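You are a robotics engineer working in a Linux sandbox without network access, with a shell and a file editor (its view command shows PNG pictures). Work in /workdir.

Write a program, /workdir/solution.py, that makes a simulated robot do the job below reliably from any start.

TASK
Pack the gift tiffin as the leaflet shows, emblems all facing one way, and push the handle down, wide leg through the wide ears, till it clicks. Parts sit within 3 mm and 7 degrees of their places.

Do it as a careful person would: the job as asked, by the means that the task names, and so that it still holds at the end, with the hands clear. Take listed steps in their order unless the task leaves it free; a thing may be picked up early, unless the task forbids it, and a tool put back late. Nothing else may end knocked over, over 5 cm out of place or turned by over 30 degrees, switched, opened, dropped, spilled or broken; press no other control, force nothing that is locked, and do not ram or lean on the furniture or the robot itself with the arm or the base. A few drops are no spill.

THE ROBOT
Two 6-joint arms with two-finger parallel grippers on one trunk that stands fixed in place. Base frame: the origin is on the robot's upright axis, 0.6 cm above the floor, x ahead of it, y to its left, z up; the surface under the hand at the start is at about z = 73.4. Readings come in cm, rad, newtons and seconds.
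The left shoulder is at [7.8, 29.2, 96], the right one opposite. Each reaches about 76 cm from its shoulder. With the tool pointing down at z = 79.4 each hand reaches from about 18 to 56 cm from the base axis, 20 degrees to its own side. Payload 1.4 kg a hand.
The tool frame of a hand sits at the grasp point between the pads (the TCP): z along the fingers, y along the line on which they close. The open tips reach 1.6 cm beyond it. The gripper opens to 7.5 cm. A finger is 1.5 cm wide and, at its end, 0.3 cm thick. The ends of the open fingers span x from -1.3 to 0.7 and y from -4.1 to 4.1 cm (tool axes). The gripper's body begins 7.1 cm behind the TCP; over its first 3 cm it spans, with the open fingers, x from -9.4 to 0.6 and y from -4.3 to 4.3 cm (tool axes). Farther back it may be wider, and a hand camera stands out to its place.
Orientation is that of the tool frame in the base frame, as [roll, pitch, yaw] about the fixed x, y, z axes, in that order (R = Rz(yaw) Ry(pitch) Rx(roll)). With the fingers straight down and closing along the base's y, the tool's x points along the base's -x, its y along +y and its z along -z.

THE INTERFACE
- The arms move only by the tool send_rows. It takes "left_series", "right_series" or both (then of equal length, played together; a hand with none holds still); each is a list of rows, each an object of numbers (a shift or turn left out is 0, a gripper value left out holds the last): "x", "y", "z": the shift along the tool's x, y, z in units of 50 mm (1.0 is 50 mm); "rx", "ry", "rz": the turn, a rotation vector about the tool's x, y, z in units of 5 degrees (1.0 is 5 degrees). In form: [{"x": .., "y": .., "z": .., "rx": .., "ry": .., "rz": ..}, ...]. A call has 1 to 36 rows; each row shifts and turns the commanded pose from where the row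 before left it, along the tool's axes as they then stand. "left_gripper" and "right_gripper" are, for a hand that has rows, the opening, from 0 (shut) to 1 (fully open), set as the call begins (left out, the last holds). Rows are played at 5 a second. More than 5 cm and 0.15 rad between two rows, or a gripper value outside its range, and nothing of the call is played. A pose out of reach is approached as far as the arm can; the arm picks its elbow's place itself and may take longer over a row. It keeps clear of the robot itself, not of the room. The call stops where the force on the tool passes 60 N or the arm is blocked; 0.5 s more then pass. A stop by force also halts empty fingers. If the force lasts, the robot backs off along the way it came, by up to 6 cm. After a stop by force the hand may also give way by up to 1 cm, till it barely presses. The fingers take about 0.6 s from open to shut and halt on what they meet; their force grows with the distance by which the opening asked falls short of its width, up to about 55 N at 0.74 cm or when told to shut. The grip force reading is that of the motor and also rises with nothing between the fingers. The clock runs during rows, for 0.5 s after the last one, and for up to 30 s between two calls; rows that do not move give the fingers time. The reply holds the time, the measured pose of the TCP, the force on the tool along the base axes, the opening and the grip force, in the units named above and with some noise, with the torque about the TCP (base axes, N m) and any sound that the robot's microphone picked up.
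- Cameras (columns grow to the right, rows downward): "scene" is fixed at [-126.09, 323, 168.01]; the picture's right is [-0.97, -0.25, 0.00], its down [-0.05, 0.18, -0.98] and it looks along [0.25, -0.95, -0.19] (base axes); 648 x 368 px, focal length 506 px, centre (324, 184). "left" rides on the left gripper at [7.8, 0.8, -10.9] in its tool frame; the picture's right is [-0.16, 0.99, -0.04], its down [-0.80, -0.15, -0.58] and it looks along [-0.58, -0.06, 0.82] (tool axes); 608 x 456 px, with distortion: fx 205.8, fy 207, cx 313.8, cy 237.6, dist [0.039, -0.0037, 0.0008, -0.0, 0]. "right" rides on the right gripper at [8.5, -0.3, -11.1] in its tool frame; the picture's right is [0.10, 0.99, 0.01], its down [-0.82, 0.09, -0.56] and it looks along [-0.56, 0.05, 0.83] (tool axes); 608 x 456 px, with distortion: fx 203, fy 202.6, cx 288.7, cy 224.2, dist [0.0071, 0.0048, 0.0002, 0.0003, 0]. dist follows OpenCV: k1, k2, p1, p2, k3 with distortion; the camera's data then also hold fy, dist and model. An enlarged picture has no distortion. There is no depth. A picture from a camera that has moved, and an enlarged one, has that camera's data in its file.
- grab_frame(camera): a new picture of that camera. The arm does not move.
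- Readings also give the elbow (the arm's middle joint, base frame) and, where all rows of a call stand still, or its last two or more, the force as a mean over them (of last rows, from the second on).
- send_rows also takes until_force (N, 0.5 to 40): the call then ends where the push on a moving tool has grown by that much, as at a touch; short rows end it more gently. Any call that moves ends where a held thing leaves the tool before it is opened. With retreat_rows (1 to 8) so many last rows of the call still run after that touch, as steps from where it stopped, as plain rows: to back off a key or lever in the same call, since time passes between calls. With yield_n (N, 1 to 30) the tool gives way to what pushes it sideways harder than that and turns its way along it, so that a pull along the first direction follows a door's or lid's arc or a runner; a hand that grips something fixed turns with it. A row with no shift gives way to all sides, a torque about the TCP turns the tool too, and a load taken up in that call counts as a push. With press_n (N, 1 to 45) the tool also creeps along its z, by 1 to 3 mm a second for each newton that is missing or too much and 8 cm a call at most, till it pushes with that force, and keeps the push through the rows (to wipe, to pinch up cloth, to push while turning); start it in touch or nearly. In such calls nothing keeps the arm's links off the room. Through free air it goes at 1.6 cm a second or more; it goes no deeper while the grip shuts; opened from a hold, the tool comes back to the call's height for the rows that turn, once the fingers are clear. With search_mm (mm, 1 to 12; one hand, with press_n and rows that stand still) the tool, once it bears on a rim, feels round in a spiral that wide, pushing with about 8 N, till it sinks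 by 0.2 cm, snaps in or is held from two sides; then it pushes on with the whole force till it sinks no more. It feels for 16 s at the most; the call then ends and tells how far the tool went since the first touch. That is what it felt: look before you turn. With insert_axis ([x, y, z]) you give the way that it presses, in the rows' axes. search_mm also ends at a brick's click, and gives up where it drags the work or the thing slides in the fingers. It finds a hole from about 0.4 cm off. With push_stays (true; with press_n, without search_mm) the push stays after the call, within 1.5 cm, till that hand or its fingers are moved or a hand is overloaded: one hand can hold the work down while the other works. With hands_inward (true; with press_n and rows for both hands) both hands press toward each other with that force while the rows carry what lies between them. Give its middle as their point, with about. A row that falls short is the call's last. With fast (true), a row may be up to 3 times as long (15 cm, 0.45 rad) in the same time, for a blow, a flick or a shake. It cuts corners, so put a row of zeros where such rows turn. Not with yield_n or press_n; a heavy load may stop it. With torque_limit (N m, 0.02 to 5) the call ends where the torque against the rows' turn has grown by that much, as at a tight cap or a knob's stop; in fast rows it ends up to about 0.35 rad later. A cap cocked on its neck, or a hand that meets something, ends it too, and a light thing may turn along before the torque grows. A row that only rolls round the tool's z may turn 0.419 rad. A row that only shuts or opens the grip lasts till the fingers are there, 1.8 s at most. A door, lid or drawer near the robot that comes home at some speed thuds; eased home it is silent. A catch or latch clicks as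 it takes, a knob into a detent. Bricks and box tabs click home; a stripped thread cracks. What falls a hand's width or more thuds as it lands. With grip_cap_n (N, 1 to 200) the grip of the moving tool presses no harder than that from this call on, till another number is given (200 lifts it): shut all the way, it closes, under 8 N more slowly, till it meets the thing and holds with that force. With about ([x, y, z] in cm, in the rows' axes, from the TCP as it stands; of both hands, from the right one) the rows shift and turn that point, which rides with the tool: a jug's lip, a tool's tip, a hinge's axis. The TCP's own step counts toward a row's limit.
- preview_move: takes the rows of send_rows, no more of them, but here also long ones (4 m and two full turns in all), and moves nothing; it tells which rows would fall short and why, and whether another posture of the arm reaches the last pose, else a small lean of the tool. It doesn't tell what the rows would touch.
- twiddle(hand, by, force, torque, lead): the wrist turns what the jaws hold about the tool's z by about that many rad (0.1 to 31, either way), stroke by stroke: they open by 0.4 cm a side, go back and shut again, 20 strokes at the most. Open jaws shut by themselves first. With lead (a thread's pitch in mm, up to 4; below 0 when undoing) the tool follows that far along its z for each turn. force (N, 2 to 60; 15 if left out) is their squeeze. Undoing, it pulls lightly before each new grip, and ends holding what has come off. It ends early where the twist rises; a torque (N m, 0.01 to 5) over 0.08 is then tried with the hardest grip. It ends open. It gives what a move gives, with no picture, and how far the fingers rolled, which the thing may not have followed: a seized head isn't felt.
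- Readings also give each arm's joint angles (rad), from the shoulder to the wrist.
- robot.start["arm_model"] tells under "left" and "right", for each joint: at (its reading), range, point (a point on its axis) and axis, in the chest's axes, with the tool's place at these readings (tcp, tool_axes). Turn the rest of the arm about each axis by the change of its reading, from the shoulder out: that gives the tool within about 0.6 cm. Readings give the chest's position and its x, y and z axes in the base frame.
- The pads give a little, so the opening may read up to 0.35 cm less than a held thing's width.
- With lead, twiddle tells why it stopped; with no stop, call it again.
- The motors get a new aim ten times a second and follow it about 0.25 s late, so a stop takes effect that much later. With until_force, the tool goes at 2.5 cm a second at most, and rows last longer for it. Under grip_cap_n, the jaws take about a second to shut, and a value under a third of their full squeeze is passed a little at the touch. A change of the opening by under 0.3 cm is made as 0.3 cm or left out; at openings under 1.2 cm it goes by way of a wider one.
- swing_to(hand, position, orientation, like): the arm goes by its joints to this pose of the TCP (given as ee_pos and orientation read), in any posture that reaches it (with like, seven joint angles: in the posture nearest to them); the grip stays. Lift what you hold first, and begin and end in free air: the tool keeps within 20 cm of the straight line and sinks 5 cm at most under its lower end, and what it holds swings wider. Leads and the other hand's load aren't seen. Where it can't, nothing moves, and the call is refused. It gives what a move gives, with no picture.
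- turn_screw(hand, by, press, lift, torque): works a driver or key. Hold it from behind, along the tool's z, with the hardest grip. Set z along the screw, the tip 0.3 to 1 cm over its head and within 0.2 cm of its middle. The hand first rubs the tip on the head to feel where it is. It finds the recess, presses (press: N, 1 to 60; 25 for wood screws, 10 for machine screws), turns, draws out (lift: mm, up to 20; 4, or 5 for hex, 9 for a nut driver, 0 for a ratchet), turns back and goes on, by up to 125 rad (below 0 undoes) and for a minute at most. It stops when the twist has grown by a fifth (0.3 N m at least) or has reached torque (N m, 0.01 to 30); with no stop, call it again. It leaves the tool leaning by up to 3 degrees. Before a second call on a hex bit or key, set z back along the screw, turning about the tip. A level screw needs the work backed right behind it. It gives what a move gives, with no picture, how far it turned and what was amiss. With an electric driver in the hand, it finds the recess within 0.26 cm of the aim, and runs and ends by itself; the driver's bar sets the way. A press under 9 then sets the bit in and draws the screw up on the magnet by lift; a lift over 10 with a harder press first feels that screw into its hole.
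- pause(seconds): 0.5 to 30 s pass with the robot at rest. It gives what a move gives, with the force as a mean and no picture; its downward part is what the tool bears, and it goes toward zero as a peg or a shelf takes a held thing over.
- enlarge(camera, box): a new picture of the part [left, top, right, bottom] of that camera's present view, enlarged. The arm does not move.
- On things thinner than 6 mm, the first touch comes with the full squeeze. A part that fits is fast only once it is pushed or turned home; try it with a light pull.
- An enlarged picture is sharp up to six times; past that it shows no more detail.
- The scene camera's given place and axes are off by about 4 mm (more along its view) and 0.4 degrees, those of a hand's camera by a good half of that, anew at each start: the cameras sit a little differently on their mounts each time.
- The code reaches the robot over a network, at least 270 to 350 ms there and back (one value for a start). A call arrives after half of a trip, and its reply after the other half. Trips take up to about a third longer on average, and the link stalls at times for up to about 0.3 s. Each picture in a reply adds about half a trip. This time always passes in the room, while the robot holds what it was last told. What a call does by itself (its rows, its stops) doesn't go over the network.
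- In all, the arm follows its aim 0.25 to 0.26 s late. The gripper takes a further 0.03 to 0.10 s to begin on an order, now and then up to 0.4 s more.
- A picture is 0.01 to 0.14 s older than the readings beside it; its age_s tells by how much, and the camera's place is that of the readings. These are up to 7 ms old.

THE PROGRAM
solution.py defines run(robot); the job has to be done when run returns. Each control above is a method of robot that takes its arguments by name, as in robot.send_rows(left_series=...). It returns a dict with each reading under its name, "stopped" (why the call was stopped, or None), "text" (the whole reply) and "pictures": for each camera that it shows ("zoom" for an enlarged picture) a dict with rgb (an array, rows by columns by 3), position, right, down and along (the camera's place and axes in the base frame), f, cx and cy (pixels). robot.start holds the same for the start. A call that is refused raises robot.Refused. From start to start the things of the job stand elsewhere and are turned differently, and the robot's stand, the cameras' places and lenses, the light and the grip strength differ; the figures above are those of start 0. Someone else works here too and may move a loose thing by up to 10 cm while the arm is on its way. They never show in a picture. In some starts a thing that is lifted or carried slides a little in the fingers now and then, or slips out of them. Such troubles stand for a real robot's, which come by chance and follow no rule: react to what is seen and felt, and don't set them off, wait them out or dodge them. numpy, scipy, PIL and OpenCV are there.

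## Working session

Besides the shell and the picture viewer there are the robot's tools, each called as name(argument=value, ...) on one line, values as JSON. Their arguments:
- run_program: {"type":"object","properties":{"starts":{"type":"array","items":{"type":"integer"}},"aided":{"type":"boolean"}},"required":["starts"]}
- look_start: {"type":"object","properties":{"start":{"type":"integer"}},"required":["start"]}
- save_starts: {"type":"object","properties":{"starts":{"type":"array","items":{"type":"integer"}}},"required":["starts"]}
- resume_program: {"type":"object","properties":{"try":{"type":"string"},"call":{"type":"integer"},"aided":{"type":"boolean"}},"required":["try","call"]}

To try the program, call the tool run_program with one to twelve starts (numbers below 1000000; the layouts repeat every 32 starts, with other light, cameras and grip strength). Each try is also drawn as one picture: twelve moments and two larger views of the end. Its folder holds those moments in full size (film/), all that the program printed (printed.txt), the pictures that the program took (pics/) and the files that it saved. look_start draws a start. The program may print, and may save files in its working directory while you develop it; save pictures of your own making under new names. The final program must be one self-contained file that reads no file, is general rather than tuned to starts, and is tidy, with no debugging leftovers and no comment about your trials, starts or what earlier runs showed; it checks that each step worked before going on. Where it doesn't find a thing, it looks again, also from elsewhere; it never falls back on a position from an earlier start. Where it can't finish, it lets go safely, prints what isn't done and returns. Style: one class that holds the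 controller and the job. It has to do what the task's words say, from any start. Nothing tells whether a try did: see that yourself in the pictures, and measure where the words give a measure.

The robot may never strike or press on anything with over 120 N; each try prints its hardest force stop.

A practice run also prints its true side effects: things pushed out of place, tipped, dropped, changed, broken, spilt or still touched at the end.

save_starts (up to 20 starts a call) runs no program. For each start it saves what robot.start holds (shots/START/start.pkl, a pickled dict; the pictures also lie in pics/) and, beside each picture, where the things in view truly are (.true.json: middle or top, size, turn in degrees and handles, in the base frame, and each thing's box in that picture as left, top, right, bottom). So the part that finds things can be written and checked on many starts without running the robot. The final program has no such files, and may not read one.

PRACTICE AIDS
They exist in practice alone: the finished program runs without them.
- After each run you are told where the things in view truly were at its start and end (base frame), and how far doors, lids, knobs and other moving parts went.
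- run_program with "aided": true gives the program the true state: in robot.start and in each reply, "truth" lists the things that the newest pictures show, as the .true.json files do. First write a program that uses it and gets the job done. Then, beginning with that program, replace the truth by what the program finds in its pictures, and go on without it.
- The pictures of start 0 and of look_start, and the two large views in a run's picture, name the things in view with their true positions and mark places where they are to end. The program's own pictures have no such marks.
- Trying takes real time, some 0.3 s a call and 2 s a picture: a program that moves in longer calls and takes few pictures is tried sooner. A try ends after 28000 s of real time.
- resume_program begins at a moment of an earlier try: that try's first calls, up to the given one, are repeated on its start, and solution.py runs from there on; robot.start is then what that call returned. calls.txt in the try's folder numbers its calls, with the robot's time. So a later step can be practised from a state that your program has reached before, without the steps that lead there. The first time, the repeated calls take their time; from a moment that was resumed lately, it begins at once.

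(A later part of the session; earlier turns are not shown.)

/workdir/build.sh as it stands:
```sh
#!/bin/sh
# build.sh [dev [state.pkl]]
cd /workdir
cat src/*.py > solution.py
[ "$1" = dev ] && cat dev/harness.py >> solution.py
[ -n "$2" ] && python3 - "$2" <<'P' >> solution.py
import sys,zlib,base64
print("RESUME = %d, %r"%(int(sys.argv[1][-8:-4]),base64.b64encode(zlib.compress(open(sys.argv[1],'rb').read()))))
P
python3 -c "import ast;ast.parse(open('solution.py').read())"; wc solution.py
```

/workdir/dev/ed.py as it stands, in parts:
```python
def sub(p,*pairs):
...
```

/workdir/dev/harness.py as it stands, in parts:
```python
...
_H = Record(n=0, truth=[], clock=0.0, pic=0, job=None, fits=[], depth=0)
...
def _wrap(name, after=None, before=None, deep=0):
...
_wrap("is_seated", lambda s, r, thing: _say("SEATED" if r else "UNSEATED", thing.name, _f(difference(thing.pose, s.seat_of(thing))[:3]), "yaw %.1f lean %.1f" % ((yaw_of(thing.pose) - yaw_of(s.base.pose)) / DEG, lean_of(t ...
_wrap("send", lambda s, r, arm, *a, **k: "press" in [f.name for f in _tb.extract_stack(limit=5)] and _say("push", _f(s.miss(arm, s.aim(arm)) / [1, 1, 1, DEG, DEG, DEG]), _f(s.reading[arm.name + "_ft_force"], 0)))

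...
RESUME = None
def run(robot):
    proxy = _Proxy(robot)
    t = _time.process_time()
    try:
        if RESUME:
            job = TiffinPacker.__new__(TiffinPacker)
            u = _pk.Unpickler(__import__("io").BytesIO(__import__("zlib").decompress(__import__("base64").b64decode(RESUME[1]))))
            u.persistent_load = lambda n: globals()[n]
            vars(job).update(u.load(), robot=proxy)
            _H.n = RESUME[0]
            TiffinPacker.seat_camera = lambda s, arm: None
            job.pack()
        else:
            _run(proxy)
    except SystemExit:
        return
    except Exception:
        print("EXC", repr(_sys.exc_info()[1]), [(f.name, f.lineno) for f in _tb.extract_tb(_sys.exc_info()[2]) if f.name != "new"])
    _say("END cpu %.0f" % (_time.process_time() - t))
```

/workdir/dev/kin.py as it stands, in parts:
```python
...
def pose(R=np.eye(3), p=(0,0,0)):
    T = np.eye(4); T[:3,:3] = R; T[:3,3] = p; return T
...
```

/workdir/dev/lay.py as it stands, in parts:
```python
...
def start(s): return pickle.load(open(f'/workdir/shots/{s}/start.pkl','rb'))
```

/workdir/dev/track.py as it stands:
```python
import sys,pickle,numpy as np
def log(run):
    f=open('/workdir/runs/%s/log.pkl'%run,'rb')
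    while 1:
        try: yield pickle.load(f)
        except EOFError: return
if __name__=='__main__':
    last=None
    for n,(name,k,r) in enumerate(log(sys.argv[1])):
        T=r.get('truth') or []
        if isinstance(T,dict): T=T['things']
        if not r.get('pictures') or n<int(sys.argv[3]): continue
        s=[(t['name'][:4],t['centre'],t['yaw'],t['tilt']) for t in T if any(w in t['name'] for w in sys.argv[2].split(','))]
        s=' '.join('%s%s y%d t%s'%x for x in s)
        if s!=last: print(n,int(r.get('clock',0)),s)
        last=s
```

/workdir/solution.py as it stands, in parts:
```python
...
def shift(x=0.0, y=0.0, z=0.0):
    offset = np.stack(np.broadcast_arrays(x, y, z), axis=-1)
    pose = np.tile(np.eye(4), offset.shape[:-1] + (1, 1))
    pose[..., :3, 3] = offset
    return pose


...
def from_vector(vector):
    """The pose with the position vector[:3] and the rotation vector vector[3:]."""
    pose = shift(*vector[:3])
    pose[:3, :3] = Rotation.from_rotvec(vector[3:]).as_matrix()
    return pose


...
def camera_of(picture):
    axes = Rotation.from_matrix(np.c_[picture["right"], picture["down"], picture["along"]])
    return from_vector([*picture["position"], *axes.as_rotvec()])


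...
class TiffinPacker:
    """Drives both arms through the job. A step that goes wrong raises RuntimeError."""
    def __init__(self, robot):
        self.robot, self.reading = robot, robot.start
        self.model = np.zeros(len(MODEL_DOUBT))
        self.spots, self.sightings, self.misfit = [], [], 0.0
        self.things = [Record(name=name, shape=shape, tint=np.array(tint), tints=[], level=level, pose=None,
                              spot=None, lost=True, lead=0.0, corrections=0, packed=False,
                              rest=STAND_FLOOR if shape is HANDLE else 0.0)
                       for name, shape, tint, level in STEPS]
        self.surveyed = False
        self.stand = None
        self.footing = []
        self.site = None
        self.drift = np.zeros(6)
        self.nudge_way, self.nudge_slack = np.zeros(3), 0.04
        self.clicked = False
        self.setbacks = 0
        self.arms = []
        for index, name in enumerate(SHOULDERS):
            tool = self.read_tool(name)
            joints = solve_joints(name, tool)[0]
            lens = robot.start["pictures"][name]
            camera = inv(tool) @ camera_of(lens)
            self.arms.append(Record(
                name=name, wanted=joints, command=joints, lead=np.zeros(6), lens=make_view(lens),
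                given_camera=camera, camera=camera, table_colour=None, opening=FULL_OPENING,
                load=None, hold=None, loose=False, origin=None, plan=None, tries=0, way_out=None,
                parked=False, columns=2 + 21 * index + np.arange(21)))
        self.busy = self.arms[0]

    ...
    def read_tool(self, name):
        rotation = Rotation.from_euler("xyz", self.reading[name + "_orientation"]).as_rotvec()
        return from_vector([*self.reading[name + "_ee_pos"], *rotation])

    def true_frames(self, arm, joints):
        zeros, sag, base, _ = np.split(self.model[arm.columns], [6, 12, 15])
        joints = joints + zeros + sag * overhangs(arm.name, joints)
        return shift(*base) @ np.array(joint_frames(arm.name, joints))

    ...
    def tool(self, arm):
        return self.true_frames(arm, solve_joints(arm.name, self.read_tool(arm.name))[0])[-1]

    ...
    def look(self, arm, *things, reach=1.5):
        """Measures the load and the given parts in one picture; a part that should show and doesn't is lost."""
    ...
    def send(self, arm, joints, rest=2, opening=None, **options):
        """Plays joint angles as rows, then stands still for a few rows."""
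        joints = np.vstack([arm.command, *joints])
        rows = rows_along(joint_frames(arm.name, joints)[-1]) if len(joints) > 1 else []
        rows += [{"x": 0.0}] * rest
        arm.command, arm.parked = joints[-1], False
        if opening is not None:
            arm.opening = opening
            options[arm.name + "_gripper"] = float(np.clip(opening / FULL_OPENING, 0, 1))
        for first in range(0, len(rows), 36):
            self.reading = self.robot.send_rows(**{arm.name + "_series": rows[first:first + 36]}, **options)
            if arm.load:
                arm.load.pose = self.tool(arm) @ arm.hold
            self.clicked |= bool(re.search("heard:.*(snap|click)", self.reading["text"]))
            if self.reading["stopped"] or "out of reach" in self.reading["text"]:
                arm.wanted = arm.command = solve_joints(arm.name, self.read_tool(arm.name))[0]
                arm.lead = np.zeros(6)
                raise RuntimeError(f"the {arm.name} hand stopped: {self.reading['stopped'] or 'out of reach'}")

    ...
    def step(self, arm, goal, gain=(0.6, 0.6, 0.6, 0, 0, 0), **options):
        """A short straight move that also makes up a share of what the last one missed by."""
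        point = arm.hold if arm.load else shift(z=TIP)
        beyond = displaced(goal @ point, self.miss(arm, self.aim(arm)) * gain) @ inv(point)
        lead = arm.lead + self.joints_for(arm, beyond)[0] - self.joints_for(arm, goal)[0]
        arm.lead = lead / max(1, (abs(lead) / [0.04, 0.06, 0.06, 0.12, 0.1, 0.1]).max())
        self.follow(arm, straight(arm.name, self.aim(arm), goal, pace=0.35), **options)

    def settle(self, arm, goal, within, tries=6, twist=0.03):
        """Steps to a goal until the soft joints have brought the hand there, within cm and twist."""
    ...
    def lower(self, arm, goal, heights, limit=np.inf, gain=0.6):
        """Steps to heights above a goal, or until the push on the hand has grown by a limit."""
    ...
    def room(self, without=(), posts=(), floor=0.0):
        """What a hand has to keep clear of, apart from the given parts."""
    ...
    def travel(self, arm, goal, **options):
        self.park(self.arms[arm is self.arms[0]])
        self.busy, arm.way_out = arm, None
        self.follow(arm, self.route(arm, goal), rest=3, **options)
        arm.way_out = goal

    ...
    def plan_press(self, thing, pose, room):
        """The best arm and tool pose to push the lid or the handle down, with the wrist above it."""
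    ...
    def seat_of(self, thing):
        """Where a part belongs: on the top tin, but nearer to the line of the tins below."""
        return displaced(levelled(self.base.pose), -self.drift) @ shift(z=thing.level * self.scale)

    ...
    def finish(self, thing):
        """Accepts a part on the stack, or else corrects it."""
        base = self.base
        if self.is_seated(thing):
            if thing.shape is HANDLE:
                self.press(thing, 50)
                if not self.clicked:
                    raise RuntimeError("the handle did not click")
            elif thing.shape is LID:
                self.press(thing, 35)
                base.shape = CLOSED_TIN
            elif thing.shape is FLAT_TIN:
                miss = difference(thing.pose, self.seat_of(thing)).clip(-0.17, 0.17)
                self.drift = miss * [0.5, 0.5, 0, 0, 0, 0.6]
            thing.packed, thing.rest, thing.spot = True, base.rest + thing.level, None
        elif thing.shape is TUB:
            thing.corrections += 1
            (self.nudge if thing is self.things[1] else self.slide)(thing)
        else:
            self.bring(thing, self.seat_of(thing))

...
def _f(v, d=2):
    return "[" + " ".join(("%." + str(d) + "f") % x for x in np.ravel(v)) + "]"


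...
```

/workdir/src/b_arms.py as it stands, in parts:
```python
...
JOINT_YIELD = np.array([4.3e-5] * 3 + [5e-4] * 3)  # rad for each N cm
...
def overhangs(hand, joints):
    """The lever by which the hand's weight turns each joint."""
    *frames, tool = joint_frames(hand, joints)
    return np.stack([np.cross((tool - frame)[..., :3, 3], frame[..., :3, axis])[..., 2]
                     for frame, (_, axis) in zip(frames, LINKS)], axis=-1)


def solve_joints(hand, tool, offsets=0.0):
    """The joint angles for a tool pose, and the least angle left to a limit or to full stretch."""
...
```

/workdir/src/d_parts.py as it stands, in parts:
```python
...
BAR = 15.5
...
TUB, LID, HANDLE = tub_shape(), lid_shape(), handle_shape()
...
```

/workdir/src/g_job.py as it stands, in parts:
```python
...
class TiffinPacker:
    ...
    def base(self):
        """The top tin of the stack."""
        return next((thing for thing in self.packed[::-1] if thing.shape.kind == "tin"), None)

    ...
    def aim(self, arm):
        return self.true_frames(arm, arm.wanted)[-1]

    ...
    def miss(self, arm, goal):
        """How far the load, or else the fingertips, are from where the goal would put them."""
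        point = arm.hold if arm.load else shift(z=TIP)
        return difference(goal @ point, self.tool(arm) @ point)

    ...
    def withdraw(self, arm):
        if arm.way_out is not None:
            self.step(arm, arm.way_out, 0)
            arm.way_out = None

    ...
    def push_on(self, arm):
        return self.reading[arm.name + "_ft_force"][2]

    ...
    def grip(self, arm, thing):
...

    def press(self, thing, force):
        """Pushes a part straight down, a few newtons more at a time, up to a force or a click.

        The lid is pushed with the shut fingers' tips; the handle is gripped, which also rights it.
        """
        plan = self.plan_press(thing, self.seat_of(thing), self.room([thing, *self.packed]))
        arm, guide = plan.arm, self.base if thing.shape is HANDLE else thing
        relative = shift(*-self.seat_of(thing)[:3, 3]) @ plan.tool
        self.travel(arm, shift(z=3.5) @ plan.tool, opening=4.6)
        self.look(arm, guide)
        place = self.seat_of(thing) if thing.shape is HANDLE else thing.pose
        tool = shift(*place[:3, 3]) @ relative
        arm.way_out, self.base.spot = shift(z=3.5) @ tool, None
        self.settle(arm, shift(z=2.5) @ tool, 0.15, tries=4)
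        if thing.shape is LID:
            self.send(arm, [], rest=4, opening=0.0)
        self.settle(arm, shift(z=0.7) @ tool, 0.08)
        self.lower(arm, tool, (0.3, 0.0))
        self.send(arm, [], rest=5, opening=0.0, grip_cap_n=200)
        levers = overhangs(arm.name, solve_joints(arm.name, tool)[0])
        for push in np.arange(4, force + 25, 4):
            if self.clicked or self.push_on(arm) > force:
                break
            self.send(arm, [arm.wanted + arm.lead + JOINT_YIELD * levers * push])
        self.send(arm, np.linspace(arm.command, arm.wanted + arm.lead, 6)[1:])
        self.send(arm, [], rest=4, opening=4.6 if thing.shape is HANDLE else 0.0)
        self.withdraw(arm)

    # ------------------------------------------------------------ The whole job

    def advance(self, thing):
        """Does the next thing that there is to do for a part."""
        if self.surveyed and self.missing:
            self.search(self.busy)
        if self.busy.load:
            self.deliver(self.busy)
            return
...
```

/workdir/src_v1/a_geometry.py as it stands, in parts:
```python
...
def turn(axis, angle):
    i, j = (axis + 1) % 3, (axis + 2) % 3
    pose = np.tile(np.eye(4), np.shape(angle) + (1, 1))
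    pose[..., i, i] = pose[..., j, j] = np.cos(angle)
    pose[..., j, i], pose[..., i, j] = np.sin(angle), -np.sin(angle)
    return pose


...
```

```bash
cd /workdir; ls runs/024_start24 | grep -v -E "^fit|^state" ; cat > dev/tips.py <<'E'
from track import *
import glob,os
for d in sorted(glob.glob('/workdir/runs/'+sys.argv[1])):
    run=os.path.basename(d)
    if not os.path.exists(d+'/log.pkl'): continue
    out=[];last=None
    for n,(name,k,r) in enumerate(log(run)):
        if 'snap' in r.get('text',''): out.append('SNAP')
        T=r.get('truth') or []
        if isinstance(T,dict): T=T['things']
        if not r.get('pictures'): continue
        h=[t for t in T if 'handle' in t['name'] and 'stand' not in t['name']];b=[t for t in T if 'deep' in t['name']];rd=[t for t in T if 'red' in t['name']]
        if h and b:
            v=np.subtract(h[0]['centre'],b[0]['centre'])
            if np.hypot(*v[:2])<2 and v[2]<11:
                a=np.radians(b[0]['yaw']);R=np.array([[np.cos(a),np.sin(a)],[-np.sin(a),np.cos(a)]])
                s='(%.2f %.2f %.1f t%d'%(*R@v[:2],v[2],h[0]['tilt'])+(' red %.2f %.2f)'%tuple(R@np.subtract(rd[0]['centre'],b[0]['centre'])[:2]) if rd else ')')
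                if s!=last: out.append(s)
                last=s
    print(run[:3],run[9:],*out)
E
cd dev; python3 tips.py "024_start24"; python3 tips.py "03[5-7]*"; cat sum.sh
```

```text
calls.txt
film
film.png
log.pkl
pics
printed.txt
solution.py
trace.txt
024 24 (-0.05 -0.22 9.7 t5 red -0.13 -0.15) SNAP
035 32 (0.00 0.00 9.9 t0 red -0.00 -0.28) SNAP
035 33 (0.00 0.00 9.8 t0 red -0.13 -0.04) SNAP
035 34 (0.00 0.00 10.0 t0 red 0.19 -0.12) SNAP
035 35 (-0.10 -0.01 9.7 t0 red -0.19 -0.12) SNAP
035 36 (0.00 0.00 9.7 t0 red -0.09 -0.04) SNAP
035 37 (0.09 -0.05 10.0 t0 red 0.09 -0.05) SNAP
035 38 (0.10 -0.02 10.4 t0 red -0.02 -0.10) SNAP
035 39 (0.09 -0.04 10.4 t0 red 0.01 -0.22) SNAP
035 40 (0.00 0.00 9.9 t0 red 0.08 -0.06) SNAP
035 41 (0.00 0.00 9.9 t0 red -0.08 -0.07) SNAP
035 42 (0.00 0.00 10.1 t0 red -0.14 0.03) SNAP
035 43 (0.00 0.00 9.7 t0 red -0.01 -0.20) SNAP
036 44 (0.00 0.00 10.0 t0 red -0.11 -0.08) SNAP
036 45 (0.00 0.00 9.9 t0 red -0.09 -0.05) SNAP
036 46 (0.10 -0.02 10.1 t0 red 0.20 -0.04) SNAP
036 47 (0.00 0.00 9.8 t0 red 0.10 0.03) SNAP
036 49 (0.00 0.00 10.1 t0 red -0.12 -0.19) SNAP
036 51 (0.10 -0.01 9.7 t0 red -0.01 -0.10) SNAP
036 53 (0.00 0.00 9.9 t0 red -0.18 -0.13) SNAP
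036 54 (0.05 0.09 10.3 t0 red -0.09 -0.18) SNAP
036 55
036 56 (0.00 0.00 9.8 t0 red 0.12 -0.07) SNAP
036 59
036 62 (0.05 0.09 10.4 t0 red 0.13 -0.18) SNAP
037 48 (-0.14 0.03 10.1 t0 red -0.12 -0.19) SNAP
037 50 (0.00 0.00 9.9 t0 red -0.11 -0.16) SNAP
037 52 (-0.12 0.25 9.9 t1 red -0.16 0.16) (-0.07 -0.19 9.9 t4 red 0.00 0.00) (-0.14 -0.38 9.9 t5 red -0.07 -0.19) (-0.10 -0.28 9.9 t4 red -0.07 -0.19) SNAP
037 55 (0.08 -0.11 10.4 t0 red 0.18 -0.13) SNAP
037 57 (0.00 0.00 10.0 t0 red 0.14 -0.03) SNAP
037 58 (0.00 0.00 10.4 t0 red -0.05 -0.09) SNAP
037 59 (0.00 0.00 9.8 t0 red 0.00 0.00) SNAP
037 60 (-0.05 -0.09 9.8 t0 red -0.18 -0.13) SNAP
037 61 (0.00 0.00 10.1 t0 red -0.09 -0.03) SNAP
037 63 (0.00 0.00 10.0 t0 red 0.07 -0.07) SNAP
#!/bin/sh
# sum.sh RUNGLOB [pattern]
for d in runs/$1; do echo "== $d"; grep "${2:-SEATED\|RAISE\|!!\|NUDGE\|SLIDE\|SET_ASIDE}" $d/trace.txt | grep -v "heard: snap" | sed 's/  */ /g; s/ yaw [^ ]* lean 0.0 / /; s/choco //' | cut -c1-${W:-120}; done
```

```bash
cd /workdir; ls runs/037_start52/state_03[3-9]*; grep -n "CARRY\b" src/f_room.py | head -3; cat src/f_room.py; cat > dev/x52.py <<'E'

def _tr(s, tag):
    T = s.robot.grab_frame(camera="scene").get("truth", [])
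    h=[t for t in T if 'handle' in t['name'] and 'stand' not in t['name']];b=[t for t in T if 'deep' in t['name']]
    if not (h and b):
        T = s.robot.grab_frame(camera=s.busy.name).get("truth", [])
        h=[t for t in T if 'handle' in t['name'] and 'stand' not in t['name']];b=[t for t in T if 'deep' in t['name']]
    if not (h and b):
        print(tag, "no truth"); return
    v=np.subtract(h[0]['centre'],b[0]['centre']);a=np.radians(b[0]['yaw']);R=np.array([[np.cos(a),np.sin(a)],[-np.sin(a),np.cos(a)]])
    print(tag,'(%.2f %.2f %.1f) t%s y%s'%(*R@v[:2],v[2],h[0]['tilt'],h[0]['yaw']-b[0]['yaw']),h[0]['foot_top_z'],_f(s.reading[s.busy.name+"_ft_force"],0),s.clicked)


def _press(self, thing, force):
    plan = self.plan_press(thing, self.seat_of(thing), self.room([thing, *self.packed]))
    arm = plan.arm
    relative = shift(*-self.seat_of(thing)[:3, 3]) @ plan.tool
    self.travel(arm, shift(z=3.5) @ plan.tool, opening=4.6)
    self.look(arm, self.base)
    place = self.seat_of(thing)
    tool = shift(*place[:3, 3]) @ relative
    self.settle(arm, shift(z=2.5) @ tool, 0.15, tries=4)
    self.settle(arm, shift(z=0.7) @ tool, 0.08)
    self.lower(arm, tool, (0.3, 0.0))
    _tr(self, "before")
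    self.send(arm, [], rest=5, opening=0.0, grip_cap_n=200)
    _tr(self, "gripped")
    side = place[:3, 1]
    for d in (-0.15, -0.3, -0.45, -0.6, -0.3, 0):
        self.step(arm, shift(*side * d) @ tool); self.step(arm, shift(*side * d) @ tool)
        _tr(self, "side %.2f" % d)
    for d in (0.3, 0.6, 0.3, 0, -0.2):
        self.step(arm, shift(z=d) @ tool); self.step(arm, shift(z=d) @ tool)
        _tr(self, "up %.2f" % d)
    raise SystemExit


TiffinPacker.press = _press
E
./build.sh dev runs/037_start52/state_0361.pkl; cat dev/x52.py >> solution.py
```

```text
runs/037_start52/state_0361.pkl
runs/037_start52/state_0387.pkl
6:CARRY = 6.0
# ---------------------------------------------------------------- Room to move

BEAM_MIDDLE, BEAM_HALF = np.array([4.0, 0.0, 82.0]), np.array([12.5, 42.5, 3.5])
AROUND_BEAM = BEAM_MIDDLE + (BEAM_HALF + 1.5) * block([-1, 1], np.linspace(-1, 1, 30), [-1, 1])
BLOCKED = 100.0
CARRY = 6.0
PARKING = {"left": 50 * DEG, "right": -40 * DEG}

# Hand, heading, tilt and roll in degrees; the first six show the whole table.
LOOKOUTS = [("left", -15, -5, -35), ("left", -30, 15, -35), ("left", 30, -5, 0), ("left", 45, 15, 0),
            ("right", 45, 15, 35), ("right", 0, 25, -70), ("right", 15, 25, 35), ("right", 15, 0, 0),
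            ("left", -45, 35, -35), ("left", -10, 28, 0), ("left", 15, 5, -35), ("left", 30, -5, 35),
            ("left", 60, 15, 70)]


def hand_balls(opening, camera):
    """Balls that cover the hand and its camera: x, y, z and radius in the tool's frame."""
    fingers = [(x, side * (opening + thick) / 2, z, thick / 2) for z, back, thick in FINGER[:4]
               for x in np.linspace(back + thick / 2, 0.6 - thick / 2, int(2 - back / 2.5))
               for side in (1, -1)]
    body = [(x, y, -9.0, 2.8) for x in (-7.3, -1.7) for y in (-3.3, 3.3)]
    wrist = [(-4.4, 0, -13, 3.4), (-4.4, 0, -18, 4.0), (-4.4, 0, -24, 4.5)]
    return np.array(fingers + body + wrist + [(3, 0, -13, 1.0), (*apply(camera, [0, 0, -2])[0], 2.2)])


def clearance(room, balls, poses):
    """For each pose, the least gap between the balls that ride on it and the room.

    The room holds upright posts (x, y, radius, top), a floor, the robot's beam, and a fence round
    the parts that slopes outward like the leaflet behind it.
    """
    points, radii = apply(poses, balls[:, :3]).astype(np.float32), balls[:, 3]
    x, y, z = np.moveaxis(points, -1, 0)
    beyond = (points[..., :2] @ room.fence[:, :2].T + room.fence[:, 2]).max(axis=-1)
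    gaps = np.minimum(z - room.floor, 7.5 + 0.5 * (z - room.table) - beyond)
    gaps = np.minimum(gaps, norm((abs(points - BEAM_MIDDLE) - BEAM_HALF).clip(0), axis=-1))
    for post_x, post_y, radius, top in room.posts:
        aside, over = np.hypot(x - post_x, y - post_y) - radius, z - top
        gaps = np.minimum(gaps, np.hypot(aside.clip(0), over.clip(0)) + np.maximum(aside, over).clip(None, 0))
    return (gaps - radii).min(axis=-1)


def grasps_of(shape, scale, depth, tilts):
    """Tool poses in a part's frame, as [way to hold it, turn about a round part], and their costs."""
    def pinch(tilt, contact):
        ahead = contact * np.tan(tilt - 20 * DEG)
        rise = 0.6 * abs(np.sin(tilt)) - 0.2
        return shift(ahead, 0, shape.height * scale - depth + rise) @ pointing(0, tilt) @ shift(z=-TIP)

    tilts = np.array(tilts) * DEG
    if shape.kind == "handle":
        tilt, side, half, pitch = grid(tilts, [1, -1], [0, np.pi], np.radians([-12, 0, 12, 22, 30]))
        poses = (shift(z=BAR * scale) @ turn(X, side * tilt) @ pointing(half, pitch)
                 @ shift(0.3, 0, depth - TIP))
        return poses[:, None], ((tilt - 50 * DEG) / (15 * DEG))**2 + (pitch / (8 * DEG))**2
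    if shape.kind == "tin":
        angle, half, side, tilt = grid([0, 44, 60, 75, 90, 105, 120, 136], [0, 180], [1, -1], tilts)
        wall = turn(Z, (angle + half) * DEG) @ shift(np.where(angle == 0, 5.1, 4.48) * scale)
        poses = wall @ turn(Z, side * 90 * DEG) @ pinch(tilt, depth)
        near_ear = np.where(angle == 0, 1.5, ((angle - 90) / 45)**4)
        return poses[:, None], ((tilt - 18 * DEG) / (20 * DEG))**2 + near_ear
    poses = turn(Z, np.arange(24) * 15 * DEG) @ pinch(tilts, depth / 2)[:, None]
    return poses, ((tilts - 20 * DEG) / (15 * DEG))**2


def swung(hold, degrees):
    """A held part's poses in the tool's frame, swung about the line between the fingertips."""
    return shift(z=1) @ turn(Y, np.radians(degrees)) @ shift(z=-1) @ hold


def finger_stop(tool, opening, tin, scale):
    """How far above a pose, given in a tin's frame, the fingers' backs come to the tin's rim."""
    z, back, thick = np.transpose(FINGER[::-1])
    along = np.arange(-6, TIP, 0.05)
    edges = [np.c_[x, side * (opening / 2 + np.interp(along, z, thick)), along]
             for x in (np.full_like(along, 0.6), np.interp(along, z, back)) for side in (1, -1)]
    points = apply(tool, np.vstack(edges))
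    return tin.height * scale - points[norm(points[:, :2], axis=1) > 4.42 * scale - 0.28, 2].min()


  1961  11816 158498 solution.py
```

resume_program(try="037_start52", call=361, aided=true)

```text
start 52: the program ran to its end; ended at 806 s after 48 calls; force stops 0; side effects: tiffin handle is still touched; picture: runs/038_start52/film.png
truly, at the start (base frame, cm): deep tiffin tin middle [34.7, -10.3, 78.7], turned -76.0 degrees; choco cookie tub middle [42.2, 10.4, 76.4], turned 6.0 degrees; choco cookie tub middle [33.5, -33.1, 76.4], turned 78.0 degrees; yellow tiffin tin middle [56.9, 35.5, 77.3], turned -26.0 degrees; cheese cookie tub middle [44.1, -34.3, 76.4], turned -154.0 degrees; red tiffin tin middle [39.5, 41.6, 77.3], turned 107.0 degrees; jam cookie tub middle [56.3, 6.2, 76.4], turned -169.0 degrees; tiffin lid middle [37.6, 22.6, 76.4], turned -82.0 degrees; tiffin handle middle [63.1, -21.2, 84.1], turned -121.0 degrees
truly, at the end (base frame, cm): deep tiffin tin middle [28.2, -1.9, 78.6], turned -71.0 degrees; choco cookie tub middle [28.1, -1.8, 76.9], turned -23.0 degrees; choco cookie tub middle [28.2, -1.8, 80.0], turned 178.0 degrees; yellow tiffin tin middle [28.2, -1.7, 84.3], turned -70.0 degrees; cheese cookie tub middle [28.3, -1.7, 84.2], turned -83.0 degrees; red tiffin tin middle [28.2, -1.7, 88.5], turned -70.0 degrees; jam cookie tub middle [28.4, -1.7, 88.4], turned 172.0 degrees; tiffin lid middle [28.2, -1.7, 91.9], turned -119.0 degrees; tiffin handle middle [28.2, -1.8, 88.6], turned -72.0 degrees; handle stand middle [62.8, -21.0, 76.9], turned -120.0 degrees
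before (-0.12 0.25 9.9) t1 y0.0 [80.3, 96.9] [0 1 2] False
gripped (-0.12 0.25 9.9) t0 y0.0 [80.3, 96.8] [-2 -2 -0] False
side -0.15 (-0.12 0.25 9.9) t0 y0.0 [80.3, 96.8] [4 4 9] False
side -0.30 (-0.16 0.16 9.9) t1 y0.0 [80.3, 96.9] [3 4 8] False
side -0.45 (-0.09 0.03 9.9) t1 y0.0 [80.3, 96.9] [4 5 8] False
side -0.60 (-0.13 -0.06 9.9) t2 y0.0 [80.3, 96.9] [5 3 5] False
side -0.30 (-0.09 0.03 9.9) t2 y0.0 [80.3, 96.9] [-1 -2 3] False
side 0.00 (-0.19 0.07 9.9) t1 y0.0 [80.3, 96.9] [-4 -5 1] False
up 0.30 (-0.16 0.16 10.1) t1 y-1.0 [80.5, 97.1] [-5 -5 -4] False
up 0.60 (-0.25 0.19 10.3) t1 y-1.0 [80.7, 97.3] [-4 -5 -3] False
up 0.30 (-0.16 0.16 10.3) t1 y-1.0 [80.7, 97.3] [-1 -0 1] False
up 0.00 (-0.19 0.07 10.0) t1 y-1.0 [80.3, 97.0] [1 3 8] False
up -0.20 (-0.09 0.03 10.0) t0 y-1.0 [80.3, 96.9] [0 2 14] True
```

```bash
cd /workdir/dev; cat > bias.py <<'E'
from track import *
import glob,os
A=[]
for d in sorted(glob.glob('/workdir/runs/'+sys.argv[1])):
    run=os.path.basename(d)
    if not os.path.exists(d+'/log.pkl'): continue
    last={};first={}
    for n,(name,k,r) in enumerate(log(run)):
        T=r.get('truth') or []
        if isinstance(T,dict): T=T['things']
        if not r.get('pictures'): continue
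        g=lambda w:[t for t in T if w in t['name']]
        for a,b in (('yellow','deep'),('red','yellow'),('lid','red')):
            if g(a) and g(b):
                v=np.subtract(g(a)[0]['centre'],g(b)[0]['centre'])
                if np.hypot(*v[:2])<1 and v[2]<{'yellow':6.1,'red':4.6,'lid':3.7}[a]:
                    y=np.radians(g(b)[0]['yaw']);R=np.array([[np.cos(y),np.sin(y)],[-np.sin(y),np.cos(y)]])
                    last[a]=R@v[:2]; first.setdefault(a,R@v[:2]); yaw=g(b)[0]['yaw']
    if len(last)==3: A.append([yaw,*np.ravel(list(first.values())),*np.ravel(list(last.values()))])
A=np.array(A);np.set_printoptions(precision=2,suppress=True,linewidth=150)
for m in (A[:,0]>0,A[:,0]<0): print(m.sum(),A[m].mean(0),'\n ',A[m].std(0))
E
python3 bias.py "03[5-7]*"
```

```text
3 [ 5.67 -0.07 -0.09 -0.01 -0.03  0.03 -0.   -0.04 -0.06 -0.01 -0.07  0.03 -0.04] 
  [2.49 0.04 0.09 0.08 0.05 0.05 0.   0.04 0.05 0.01 0.05 0.05 0.04]
29 [-69.24   0.02  -0.08   0.01  -0.03  -0.    -0.03   0.    -0.07  -0.02  -0.03  -0.01  -0.  ] 
  [41.15  0.08  0.04  0.07  0.07  0.06  0.07  0.09  0.06  0.07  0.07  0.06  0.06]
```

```bash
cd /workdir/dev; cat > /tmp/e.py <<'E'
from ed import sub
sub('g', ('    def press(self, thing, force):', '    # ------------------------------------------------------------ The whole job'), '''    def bear_down(self, arm, force):
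        """Pushes down, a few newtons more at a time, up to a force, a click or a swerve of the hand."""
        levers = overhangs(arm.name, solve_joints(arm.name, self.aim(arm))[0])
        for push in np.arange(4, force + 25, 4):
            swerve = -self.miss(arm, self.aim(arm))[:2]
            buckles = norm(swerve) > min(0.55 + 0.15 * self.setbacks, 0.85)
            if self.clicked or buckles or self.push_on(arm) > force:
                break
            self.send(arm, [arm.wanted + arm.lead + JOINT_YIELD * levers * push])
        self.send(arm, np.linspace(arm.command, arm.wanted + arm.lead, 6)[1:])
        return swerve

    def press(self, thing, force):
        """Pushes the lid home with the shut fingers' tips, or the handle by its grip.

        A handle that does not click stands beside its catch and swerves away from it under the
        push; it is then lifted a little and its legs are swung over.
        """
        plan = self.plan_press(thing, self.seat_of(thing), self.room([thing, *self.packed]))
        arm, guide = plan.arm, self.base if thing.shape is HANDLE else thing
        relative = shift(*-self.seat_of(thing)[:3, 3]) @ plan.tool
        self.travel(arm, shift(z=3.5) @ plan.tool, opening=4.6)
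        self.look(arm, guide)
        place = self.seat_of(thing) if thing.shape is HANDLE else thing.pose
        tool, bar = shift(*place[:3, 3]) @ relative, place @ shift(z=BAR * self.scale)
        arm.way_out, self.base.spot = shift(z=3.5) @ tool, None
        self.settle(arm, shift(z=2.5) @ tool, 0.15, tries=4)
        if thing.shape is LID:
            self.send(arm, [], rest=4, opening=0.0)
        self.settle(arm, shift(z=0.7) @ tool, 0.08)
        self.lower(arm, tool, (0.3, 0.0))
        self.send(arm, [], rest=5, opening=0.0, grip_cap_n=200)
        side = np.sign(self.bear_down(arm, force) @ place[:2, 1])
        for roll in side * np.radians([1.5, -1.5]):
            if thing.shape is HANDLE and not self.clicked:
                self.lower(arm, bar @ turn(X, roll) @ inv(bar) @ tool, (0.7, 0.7, 0.3, 0.0))
                self.bear_down(arm, force)
        self.send(arm, [], rest=4, opening=4.6 if thing.shape is HANDLE else 0.0)
        self.withdraw(arm)

''')
E
cat ed.py; PYTHONPATH=. python3 /tmp/e.py; cd ..; sed -i 's/"press" in \[f.name for f in _tb.extract_stack(limit=5)\]/"bear_down" in [f.name for f in _tb.extract_stack(limit=5)]/' dev/harness.py; ./build.sh dev runs/037_start52/state_0361.pkl; grep -n "The whole job" -B3 -A3 src/g_job.py
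```

```text
def sub(p,*pairs):
    import glob
    p=glob.glob('/workdir/src/'+p+'*.py')[0] if len(p)==1 else '/workdir/'+p
    s=open(p).read()
    for a,b in zip(pairs[::2],pairs[1::2]):
        if isinstance(a,tuple):
            assert s.count(a[0])==1,(a,s.count(a[0]))
            i=s.index(a[0]);j=s.index(a[1],i+1) if a[1] else len(s);s=s[:i]+b+s[j:]
        else:
            assert s.count(a)==1,(a,s.count(a));s=s.replace(a,b)
    open(p,'w').write(s)
  1973  11910 159229 solution.py
1056-        self.send(arm, [], rest=4, opening=4.6 if thing.shape is HANDLE else 0.0)
1057-        self.withdraw(arm)
1058-
1059:    # ------------------------------------------------------------ The whole job
1060-
1061-    def advance(self, thing):
1062-        """Does the next thing that there is to do for a part."""
```

resume_program(try="037_start52", call=361, aided=true)

```text
start 52: the program ran to its end; ended at 869 s after 72 calls; force stops 0; side effects: none; picture: runs/039_start52/film.png
truly, at the start (base frame, cm): deep tiffin tin middle [34.7, -10.3, 78.7], turned -76.0 degrees; choco cookie tub middle [42.2, 10.4, 76.4], turned 6.0 degrees; choco cookie tub middle [33.5, -33.1, 76.4], turned 78.0 degrees; yellow tiffin tin middle [56.9, 35.5, 77.3], turned -26.0 degrees; cheese cookie tub middle [44.1, -34.3, 76.4], turned -154.0 degrees; red tiffin tin middle [39.5, 41.6, 77.3], turned 107.0 degrees; jam cookie tub middle [56.3, 6.2, 76.4], turned -169.0 degrees; tiffin lid middle [37.6, 22.6, 76.4], turned -82.0 degrees; tiffin handle middle [63.1, -21.2, 84.1], turned -121.0 degrees
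truly, at the end (base frame, cm): deep tiffin tin middle [29.4, -1.3, 78.7], turned -71.0 degrees; yellow tiffin tin middle [29.3, -1.3, 84.3], turned -72.0 degrees; red tiffin tin middle [29.3, -1.3, 88.5], turned -72.0 degrees; tiffin lid middle [29.3, -1.3, 91.9], turned -121.0 degrees; tiffin handle middle [29.4, -1.3, 88.6], turned -72.0 degrees
Trouble: the handle did not click
The tiffin is packed.
```

```bash
cd /workdir; cat runs/039_start52/trace.txt | cut -c1-150
```

```text
 361  743  SEATED handle [-0.14 0.30 -0.17] yaw 1.8 lean 0.5 TRUE[0.1 0.0] dz-0.2 y-1 t1
 361  743  PRESS
 362  748   went r [27.9 -2.2 100.0] q [0.91 0.32 -0.24 1.34 0.23 -0.97] miss [-0.2 0.1 0.0 0.2 1.6 0.2]
 363  748   see r red tin sup 0.88 sh 0.66 lead 0 #23 [27.50 -1.56 86.00] y-71.8 l0.1 mf 228/80 s0.999 t74.73 ERR[-0.80 0.14 -0.10] dyaw -1.8
 364  751      . [-0.04 0.20 -0.17 0.68 1.27 -0.40] z99.0 F [0 -0 2] w4.60
 365  753      . [0.04 0.08 -0.01 0.59 1.35 -0.60] z99.0 F [-0 -0 2] w4.60
 365  753   settled in 2 [0.04 0.08 -0.01 0.59 1.35 -0.60] F [-0 -0 2]
 366  755      . [0.07 0.07 0.14 0.84 1.15 -0.56] z97.2 F [2 3 1] w4.60
 367  756      . [0.06 0.06 0.12 0.84 1.15 -0.56] z97.2 F [-2 -3 -2] w4.60
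 368  758      . [-0.10 -0.14 -0.11 0.43 1.48 -0.55] z97.2 F [-4 -5 -2] w4.60
 369  760      . [-0.06 -0.16 -0.11 0.43 1.48 -0.55] z97.2 F [-1 -1 1] w4.60
 370  761      . [0.01 -0.00 0.09 0.68 1.27 -0.52] z97.2 F [1 3 2] w4.60
 370  761   settled in 5 [0.01 -0.00 0.09 0.68 1.27 -0.52] F [1 3 2]
 371  763      . [0.07 0.07 0.08 0.86 1.10 -0.57] z96.8 F [3 4 2] w4.60
 372  764      . [0.07 -0.01 0.01 0.71 1.17 -0.66] z96.5 F [2 2 3] w4.60
 374  768   push [0.10 -0.05 0.09 0.72 0.99 -0.58] [-3 -5 2]
 375  769   push [0.04 -0.01 0.17 0.82 0.85 -0.51] [-4 -4 9]
 376  771   push [0.02 0.09 0.19 0.68 0.92 -0.42] [-0 2 19]
 377  772   push [0.10 0.04 0.29 0.82 0.85 -0.51] [-2 -1 22]
 378  774   push [0.14 0.14 0.48 1.11 0.53 -0.49] [-1 -2 24]
 379  775   push [0.17 0.19 0.74 1.29 0.36 -0.49] [-0 1 28]
 380  776   push [0.12 0.23 0.83 1.60 0.17 -0.46] [-3 -2 27]
 381  778   push [0.20 0.25 0.88 1.40 0.22 -0.42] [1 2 35]
 382  779   push [0.24 0.16 0.96 1.78 0.00 -0.63] [-3 -4 35]
 383  781   push [1.10 0.63 1.39 2.94 -2.00 -0.87] [-3 -2 32]
 384  783   push [0.77 0.37 0.28 1.42 -0.88 -0.37] [-4 -4 -0]
 385  784      . [0.01 -0.15 -0.02 0.52 0.52 0.18] z97.2 F [-6 -5 -4] w1.92
 386  786      . [-0.03 -0.15 -0.01 0.59 0.30 0.24] z97.2 F [-7 -5 -4] w1.92
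 387  787      . [-0.04 -0.08 -0.15 0.62 0.19 0.22] z96.8 F [-1 -0 2] w1.92
 388  789      . [0.01 -0.05 -0.08 0.77 0.12 0.18] z96.5 F [1 2 1] w1.92
 389  790   push [0.02 -0.02 0.08 0.81 -0.04 0.03] [-0 1 2]
 390  792   push [0.12 0.01 0.49 1.06 -0.25 -0.04] [-5 -5 -2]
 391  793   push [0.12 0.02 0.56 1.24 -0.43 -0.10] [-4 -4 4]
 392  794   push [0.07 0.07 0.68 1.25 -0.49 -0.11] [-2 -0 10]
 393  796   push [0.09 0.08 0.72 1.43 -0.66 -0.06] [-3 -1 15]
 394  797   push [0.12 0.16 0.82 1.23 -0.61 -0.02] [-1 3 23]
 395  799   push [0.15 0.17 0.96 1.62 -0.89 -0.07] [-2 -2 24]
 396  800   push [0.20 0.24 1.17 1.87 -1.10 -0.14] [-1 1 27]
 397  802   push [0.29 0.29 1.37 1.96 -1.19 -0.17] [-0 3 31]
 398  803   push [0.50 0.37 1.45 2.02 -1.93 -0.10] [-3 -2 31]
 399  805   push [0.19 0.03 0.13 0.71 -0.67 -0.09] [4 6 0]
 400  807      . [0.53 0.22 0.12 0.91 -1.89 -0.33] z97.2 F [4 5 2] w1.92
 401  808      . [0.18 0.06 -0.05 0.69 -1.44 -0.15] z97.2 F [-5 -6 -4] w1.92
 402  810      . [0.17 0.14 -0.31 0.76 -1.48 -0.05] z96.8 F [-1 0 4] w1.92
 403  811      . [0.15 0.17 -0.04 0.90 -1.55 -0.08] z96.5 F [-2 1 4] w1.92
 404  813   push [0.13 0.13 0.26 1.26 -1.71 -0.04] [-5 -4 1]
 405  814   push [0.13 0.14 0.48 1.44 -1.89 -0.10] [-3 -2 3]
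 406  816   push [0.10 0.11 0.68 1.66 -1.99 -0.09] [-4 -3 5]
 407  817   push [0.11 0.03 0.78 1.28 -1.94 -0.09] [-1 4 15]
 408  818   push [0.10 0.02 0.86 1.37 -2.03 -0.12] [-1 1 21]
 409  820   push [0.10 0.07 0.94 1.56 -2.26 -0.08] [-2 2 23]
 410  821   push [0.13 0.12 1.16 1.95 -2.53 -0.06] [-3 -1 25]
 411  823   push [0.20 0.18 1.39 2.15 -2.76 -0.07] [-1 2 27]
 412  824   push [0.19 0.19 1.48 2.12 -2.66 -0.16] [-2 0 30]
 413  826   push [0.26 0.20 1.54 2.58 -3.14 -0.20] [-3 -1 34]
 414  827   push [0.47 0.31 1.98 2.96 -3.95 -0.23] [-3 0 30]
 415  829   push [0.11 0.01 0.40 1.06 -1.84 -0.05] [1 3 -2]
 417  833      . [-1.01 -0.35 0.23 -0.16 1.18 0.16] z100.0 F [-5 -4 -3] w4.56
 417  833  RAISE in advance the handle did not click 
 417  833  RECOVER
 417  833  SEATED handle [-0.00 -0.09 -0.17] yaw 0.5 lean 0.5 TRUE[0.1 0.0] dz-0.2 y-1 t1
 417  833  PRESS
 418  835   went r [27.8 -1.8 100.0] q [0.92 0.34 -0.26 1.35 0.23 -0.98] miss [-1.0 -0.4 0.1 0.2 1.1 0.3]
 419  835   see r red tin sup 0.93 sh 0.67 lead 0 #24 [28.33 -1.23 85.99] y-72.4 l0.1 mf 230/81 s0.999 t74.73 ERR[-0.77 0.17 -0.11] dyaw -0.4
 420  839      . [-0.15 0.09 -0.11 0.60 0.81 0.13] z99.0 F [-2 -1 -0] w4.56
 421  840      . [-0.05 0.06 0.04 0.60 0.81 0.08] z99.0 F [1 2 2] w4.56
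 421  840   settled in 2 [-0.05 0.06 0.04 0.60 0.81 0.08] F [1 2 2]
 422  842      . [0.03 -0.00 0.07 0.75 0.57 -0.05] z97.2 F [5 4 2] w4.56
 422  842   settled in 1 [0.03 -0.00 0.07 0.75 0.57 -0.05] F [5 4 2]
 423  844      . [0.01 0.00 0.13 0.75 0.57 -0.05] z96.8 F [5 6 2] w4.56
 424  845      . [0.03 -0.05 0.00 0.72 0.68 -0.02] z96.5 F [4 4 2] w4.56
 426  849   push [0.05 0.05 0.10 0.66 0.66 0.04] [3 4 8]
 427  850   push [0.05 0.06 0.17 0.71 0.68 -0.02] [0 1 9]
 428  852   !! heard: snap
 428  852   push [0.15 0.14 0.24 1.10 0.28 -0.04] [-3 -3 13]
 429  854   push [0.10 0.16 -0.01 0.81 0.41 0.08] [5 6 5]
 431  858      . [-0.12 -0.11 -0.14 -0.06 1.09 -0.00] z100.0 F [-4 -6 -4] w4.60
 433  869  END cpu 3
```

```bash
cd /workdir/dev; python3 track.py 039_start52 deep,handle,red,jam,cheese 0 | cut -c1-300; grep -n "push\|PRESS\|SEATED handle" ../runs/027_start24/trace.txt | tail -8 | cut -c1-140
```

```text
0 742 deep[28.2, -1.9, 78.7] y-71 t0 red [28.3, -1.7, 88.5] y-70 t0 tiff[28.4, -1.7, 88.6] y-71 t1
58 0 deep[29.4, -1.3, 78.7] y-71 t0 red [29.1, -1.4, 88.5] y-72 t0 tiff[29.0, -1.3, 88.6] y-72 t5
47: 263  582   push [0.03 0.07 -1.27 -0.42 0.66 0.37] [-2 -1 25]
48: 264  584   push [0.11 0.12 -1.31 -0.42 0.66 0.37] [-1 -1 27]
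49: 265  585   push [0.12 0.16 -1.43 -0.51 0.81 0.43] [-2 0 30]
93: 302  658  SEATED handle [-0.08 0.03 -0.26] yaw 0.6 lean 1.0 TRUE[0.3 0.1] dz-0.2 y0 t1
94: 302  658  PRESS
104: 312  681   push [0.06 0.07 -0.26 0.16 -0.30 0.10] [4 2 8]
105: 313  682   push [0.05 0.09 -0.48 -0.07 -0.04 0.14] [3 2 12]
107: 314  684   push [0.05 0.06 -0.73 -0.17 0.23 0.10] [0 -0 17]
```

```bash
cd /workdir/dev; cat > /tmp/e.py <<'E'
from ed import sub
sub('g', ('    def bear_down(self, arm, force):', '    # ------------------------------------------------------------ The whole job'), '''    def bear_down(self, arm, force):
        """Pushes down a few newtons more at a time, up to a force, a click or a swerve, and eases off."""
        levers = overhangs(arm.name, solve_joints(arm.name, self.aim(arm))[0])
        for push in np.arange(4, force + 25, 4):
            swerve = -self.miss(arm, self.aim(arm))[:2]
            buckles = norm(swerve) > min(0.55 + 0.1 * self.setbacks, 0.8)
            if self.clicked or buckles or self.push_on(arm) > force:
                break
            self.send(arm, [arm.wanted + arm.lead + JOINT_YIELD * levers * push])
        arm.wanted = 0.3 * arm.wanted + 0.7 * self.read_joints(arm.name)
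        self.send(arm, np.linspace(arm.command, arm.wanted + arm.lead, 6)[1:])
        return swerve

    def press(self, thing, force):
        """Pushes the lid home with the shut fingers' tips, or the handle by its grip.

        A handle whose legs stand beside their catch swerves toward it under the push. The next
        time, it is first lifted a little and moved over to that side.
        """
        plan = self.plan_press(thing, self.seat_of(thing), self.room([thing, *self.packed]))
        arm, guide = plan.arm, self.base if thing.shape is HANDLE else thing
        relative = shift(*-self.seat_of(thing)[:3, 3]) @ plan.tool
        self.travel(arm, shift(z=3.5) @ plan.tool, opening=5.0)
        self.look(arm, guide)
        place = self.seat_of(thing) if thing.shape is HANDLE else thing.pose
        tool = shift(*place[:3, 3]) @ relative
        arm.way_out, self.base.spot = shift(z=3.5) @ tool, None
        self.settle(arm, shift(z=2.5) @ tool, 0.15, tries=4)
        if thing.shape is LID:
            self.send(arm, [], rest=4, opening=0.0)
        self.settle(arm, shift(z=0.7) @ tool, 0.08)
        self.lower(arm, tool, (0.3, 0.0))
        opening = arm.opening
        try:
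            self.send(arm, [], rest=5, opening=0.0, grip_cap_n=200)
            if thing.catch_side:
                self.lower(arm, shift(*0.35 * thing.catch_side * place[:3, 1]) @ tool, (0.6, 0.6, 0.3, 0.0))
            thing.catch_side = np.sign(self.bear_down(arm, force) @ place[:2, 1])
        finally:
            self.send(arm, [], rest=4, opening=opening)
        self.withdraw(arm)

''',
'''lead=0.0, corrections=0, packed=False,''', '''lead=0.0, corrections=0, catch_side=0, packed=False,''',
'''        return from_vector([*self.reading[name + "_ee_pos"], *rotation])
''','''        return from_vector([*self.reading[name + "_ee_pos"], *rotation])

    def read_joints(self, name):
        return solve_joints(name, self.read_tool(name))[0]
''',
'''        return self.true_frames(arm, solve_joints(arm.name, self.read_tool(arm.name))[0])[-1]''','''        return self.true_frames(arm, self.read_joints(arm.name))[-1]''',
'''arm.wanted = arm.command = solve_joints(arm.name, self.read_tool(arm.name))[0]''','''arm.wanted = arm.command = self.read_joints(arm.name)''',
'''            tool = self.read_tool(name)
            joints = solve_joints(name, tool)[0]
            lens = robot.start["pictures"][name]
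            camera = inv(tool) @ camera_of(lens)''','''            joints, lens = self.read_joints(name), robot.start["pictures"][name]
            camera = inv(self.read_tool(name)) @ camera_of(lens)''',
'self.press(thing, 50)','self.press(thing, 46)')
sub('dev/harness.py','''            _H.n = RESUME[0]
''','''            _H.n = RESUME[0]
            for t_ in job.things:
                vars(t_).setdefault("catch_side", 0)
''')
E
PYTHONPATH=. python3 /tmp/e.py; cd ..; sed -n '1,12p' dev/x52.py > dev/xtr.py; cat >> dev/xtr.py <<'E'

_wrap("bear_down", lambda s, r, *a: _tr(s, "after swerve " + _f(r)), lambda s, *a: _tr(s, "before"))
_wrap("press", lambda s, r, *a: _tr(s, "end"), lambda s, *a: _tr(s, "PRESS"))
E
./build.sh dev runs/037_start52/state_0361.pkl; cat dev/xtr.py >> solution.py
```

```text
  1978  11903 159315 solution.py
```

resume_program(try="037_start52", call=361, aided=true)

```text
start 52: the program ran to its end; ended at 820 s after 45 calls; force stops 0; side effects: none; picture: runs/040_start52/film.png
truly, at the start (base frame, cm): deep tiffin tin middle [34.7, -10.3, 78.7], turned -76.0 degrees; choco cookie tub middle [42.2, 10.4, 76.4], turned 6.0 degrees; choco cookie tub middle [33.5, -33.1, 76.4], turned 78.0 degrees; yellow tiffin tin middle [56.9, 35.5, 77.3], turned -26.0 degrees; cheese cookie tub middle [44.1, -34.3, 76.4], turned -154.0 degrees; red tiffin tin middle [39.5, 41.6, 77.3], turned 107.0 degrees; jam cookie tub middle [56.3, 6.2, 76.4], turned -169.0 degrees; tiffin lid middle [37.6, 22.6, 76.4], turned -82.0 degrees; tiffin handle middle [63.1, -21.2, 84.1], turned -121.0 degrees
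truly, at the end (base frame, cm): deep tiffin tin middle [28.2, -1.9, 78.7], turned -71.0 degrees; yellow tiffin tin middle [28.2, -1.8, 84.3], turned -71.0 degrees; red tiffin tin middle [28.1, -1.8, 88.5], turned -71.0 degrees; tiffin lid middle [28.1, -1.8, 91.9], turned -120.0 degrees; tiffin handle middle [28.2, -1.9, 88.6], turned -71.0 degrees
PRESS (-0.12 0.25 9.9) t1 y0.0 [80.3, 96.9] [1 -0 -3] False
before (-0.12 0.25 9.9) t0 y0.0 [80.3, 96.8] [-3 -3 0] False
after swerve [-0.87 -0.43] (-0.16 -0.16 10.0) t3 y-1.0 [80.3, 96.9] [1 2 14] False
end (-0.16 -0.16 9.9) t3 y-1.0 [80.3, 96.9] [1 0 -3] False
Trouble: the handle did not click
PRESS (-0.16 -0.16 9.9) t3 y-1.0 [80.3, 96.9] [1 0 -3] False
before (-0.07 -0.19 10.0) t1 y0.0 [80.4, 97.0] [3 3 5] False
after swerve [-0.02 -0.06] (0.03 -0.22 9.9) t1 y0.0 [80.3, 96.9] [-2 -2 -1] True
end (0.00 0.00 9.9) t0 y0.0 [80.3, 96.9] [-4 -5 -3] True
The tiffin is packed.
```

```bash
cd /workdir; cp dev/xtr.py dev/xoff.py; cat >> dev/xoff.py <<'E'

_lower = TiffinPacker.lower


def _lower2(self, arm, goal, heights, *a, **k):
    if arm.load and arm.load.shape is HANDLE and len(heights) > 12:
        s = 0.42 * (1 if _os.urandom(1)[0] % 2 else -1)
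        print("offset", s)
        goal = shift(*s * self.base.pose[:3, 1]) @ goal
    return _lower(self, arm, goal, heights, *a, **k)


TiffinPacker.lower = _lower2
_tr0 = _tr


def _tr(s, tag):
    if s.things[-2].packed and tag != "PRESS":
        _tr0(s, tag)
E
./build.sh dev; cat dev/xoff.py >> solution.py
```

```text
  1977  11899 100889 solution.py
```

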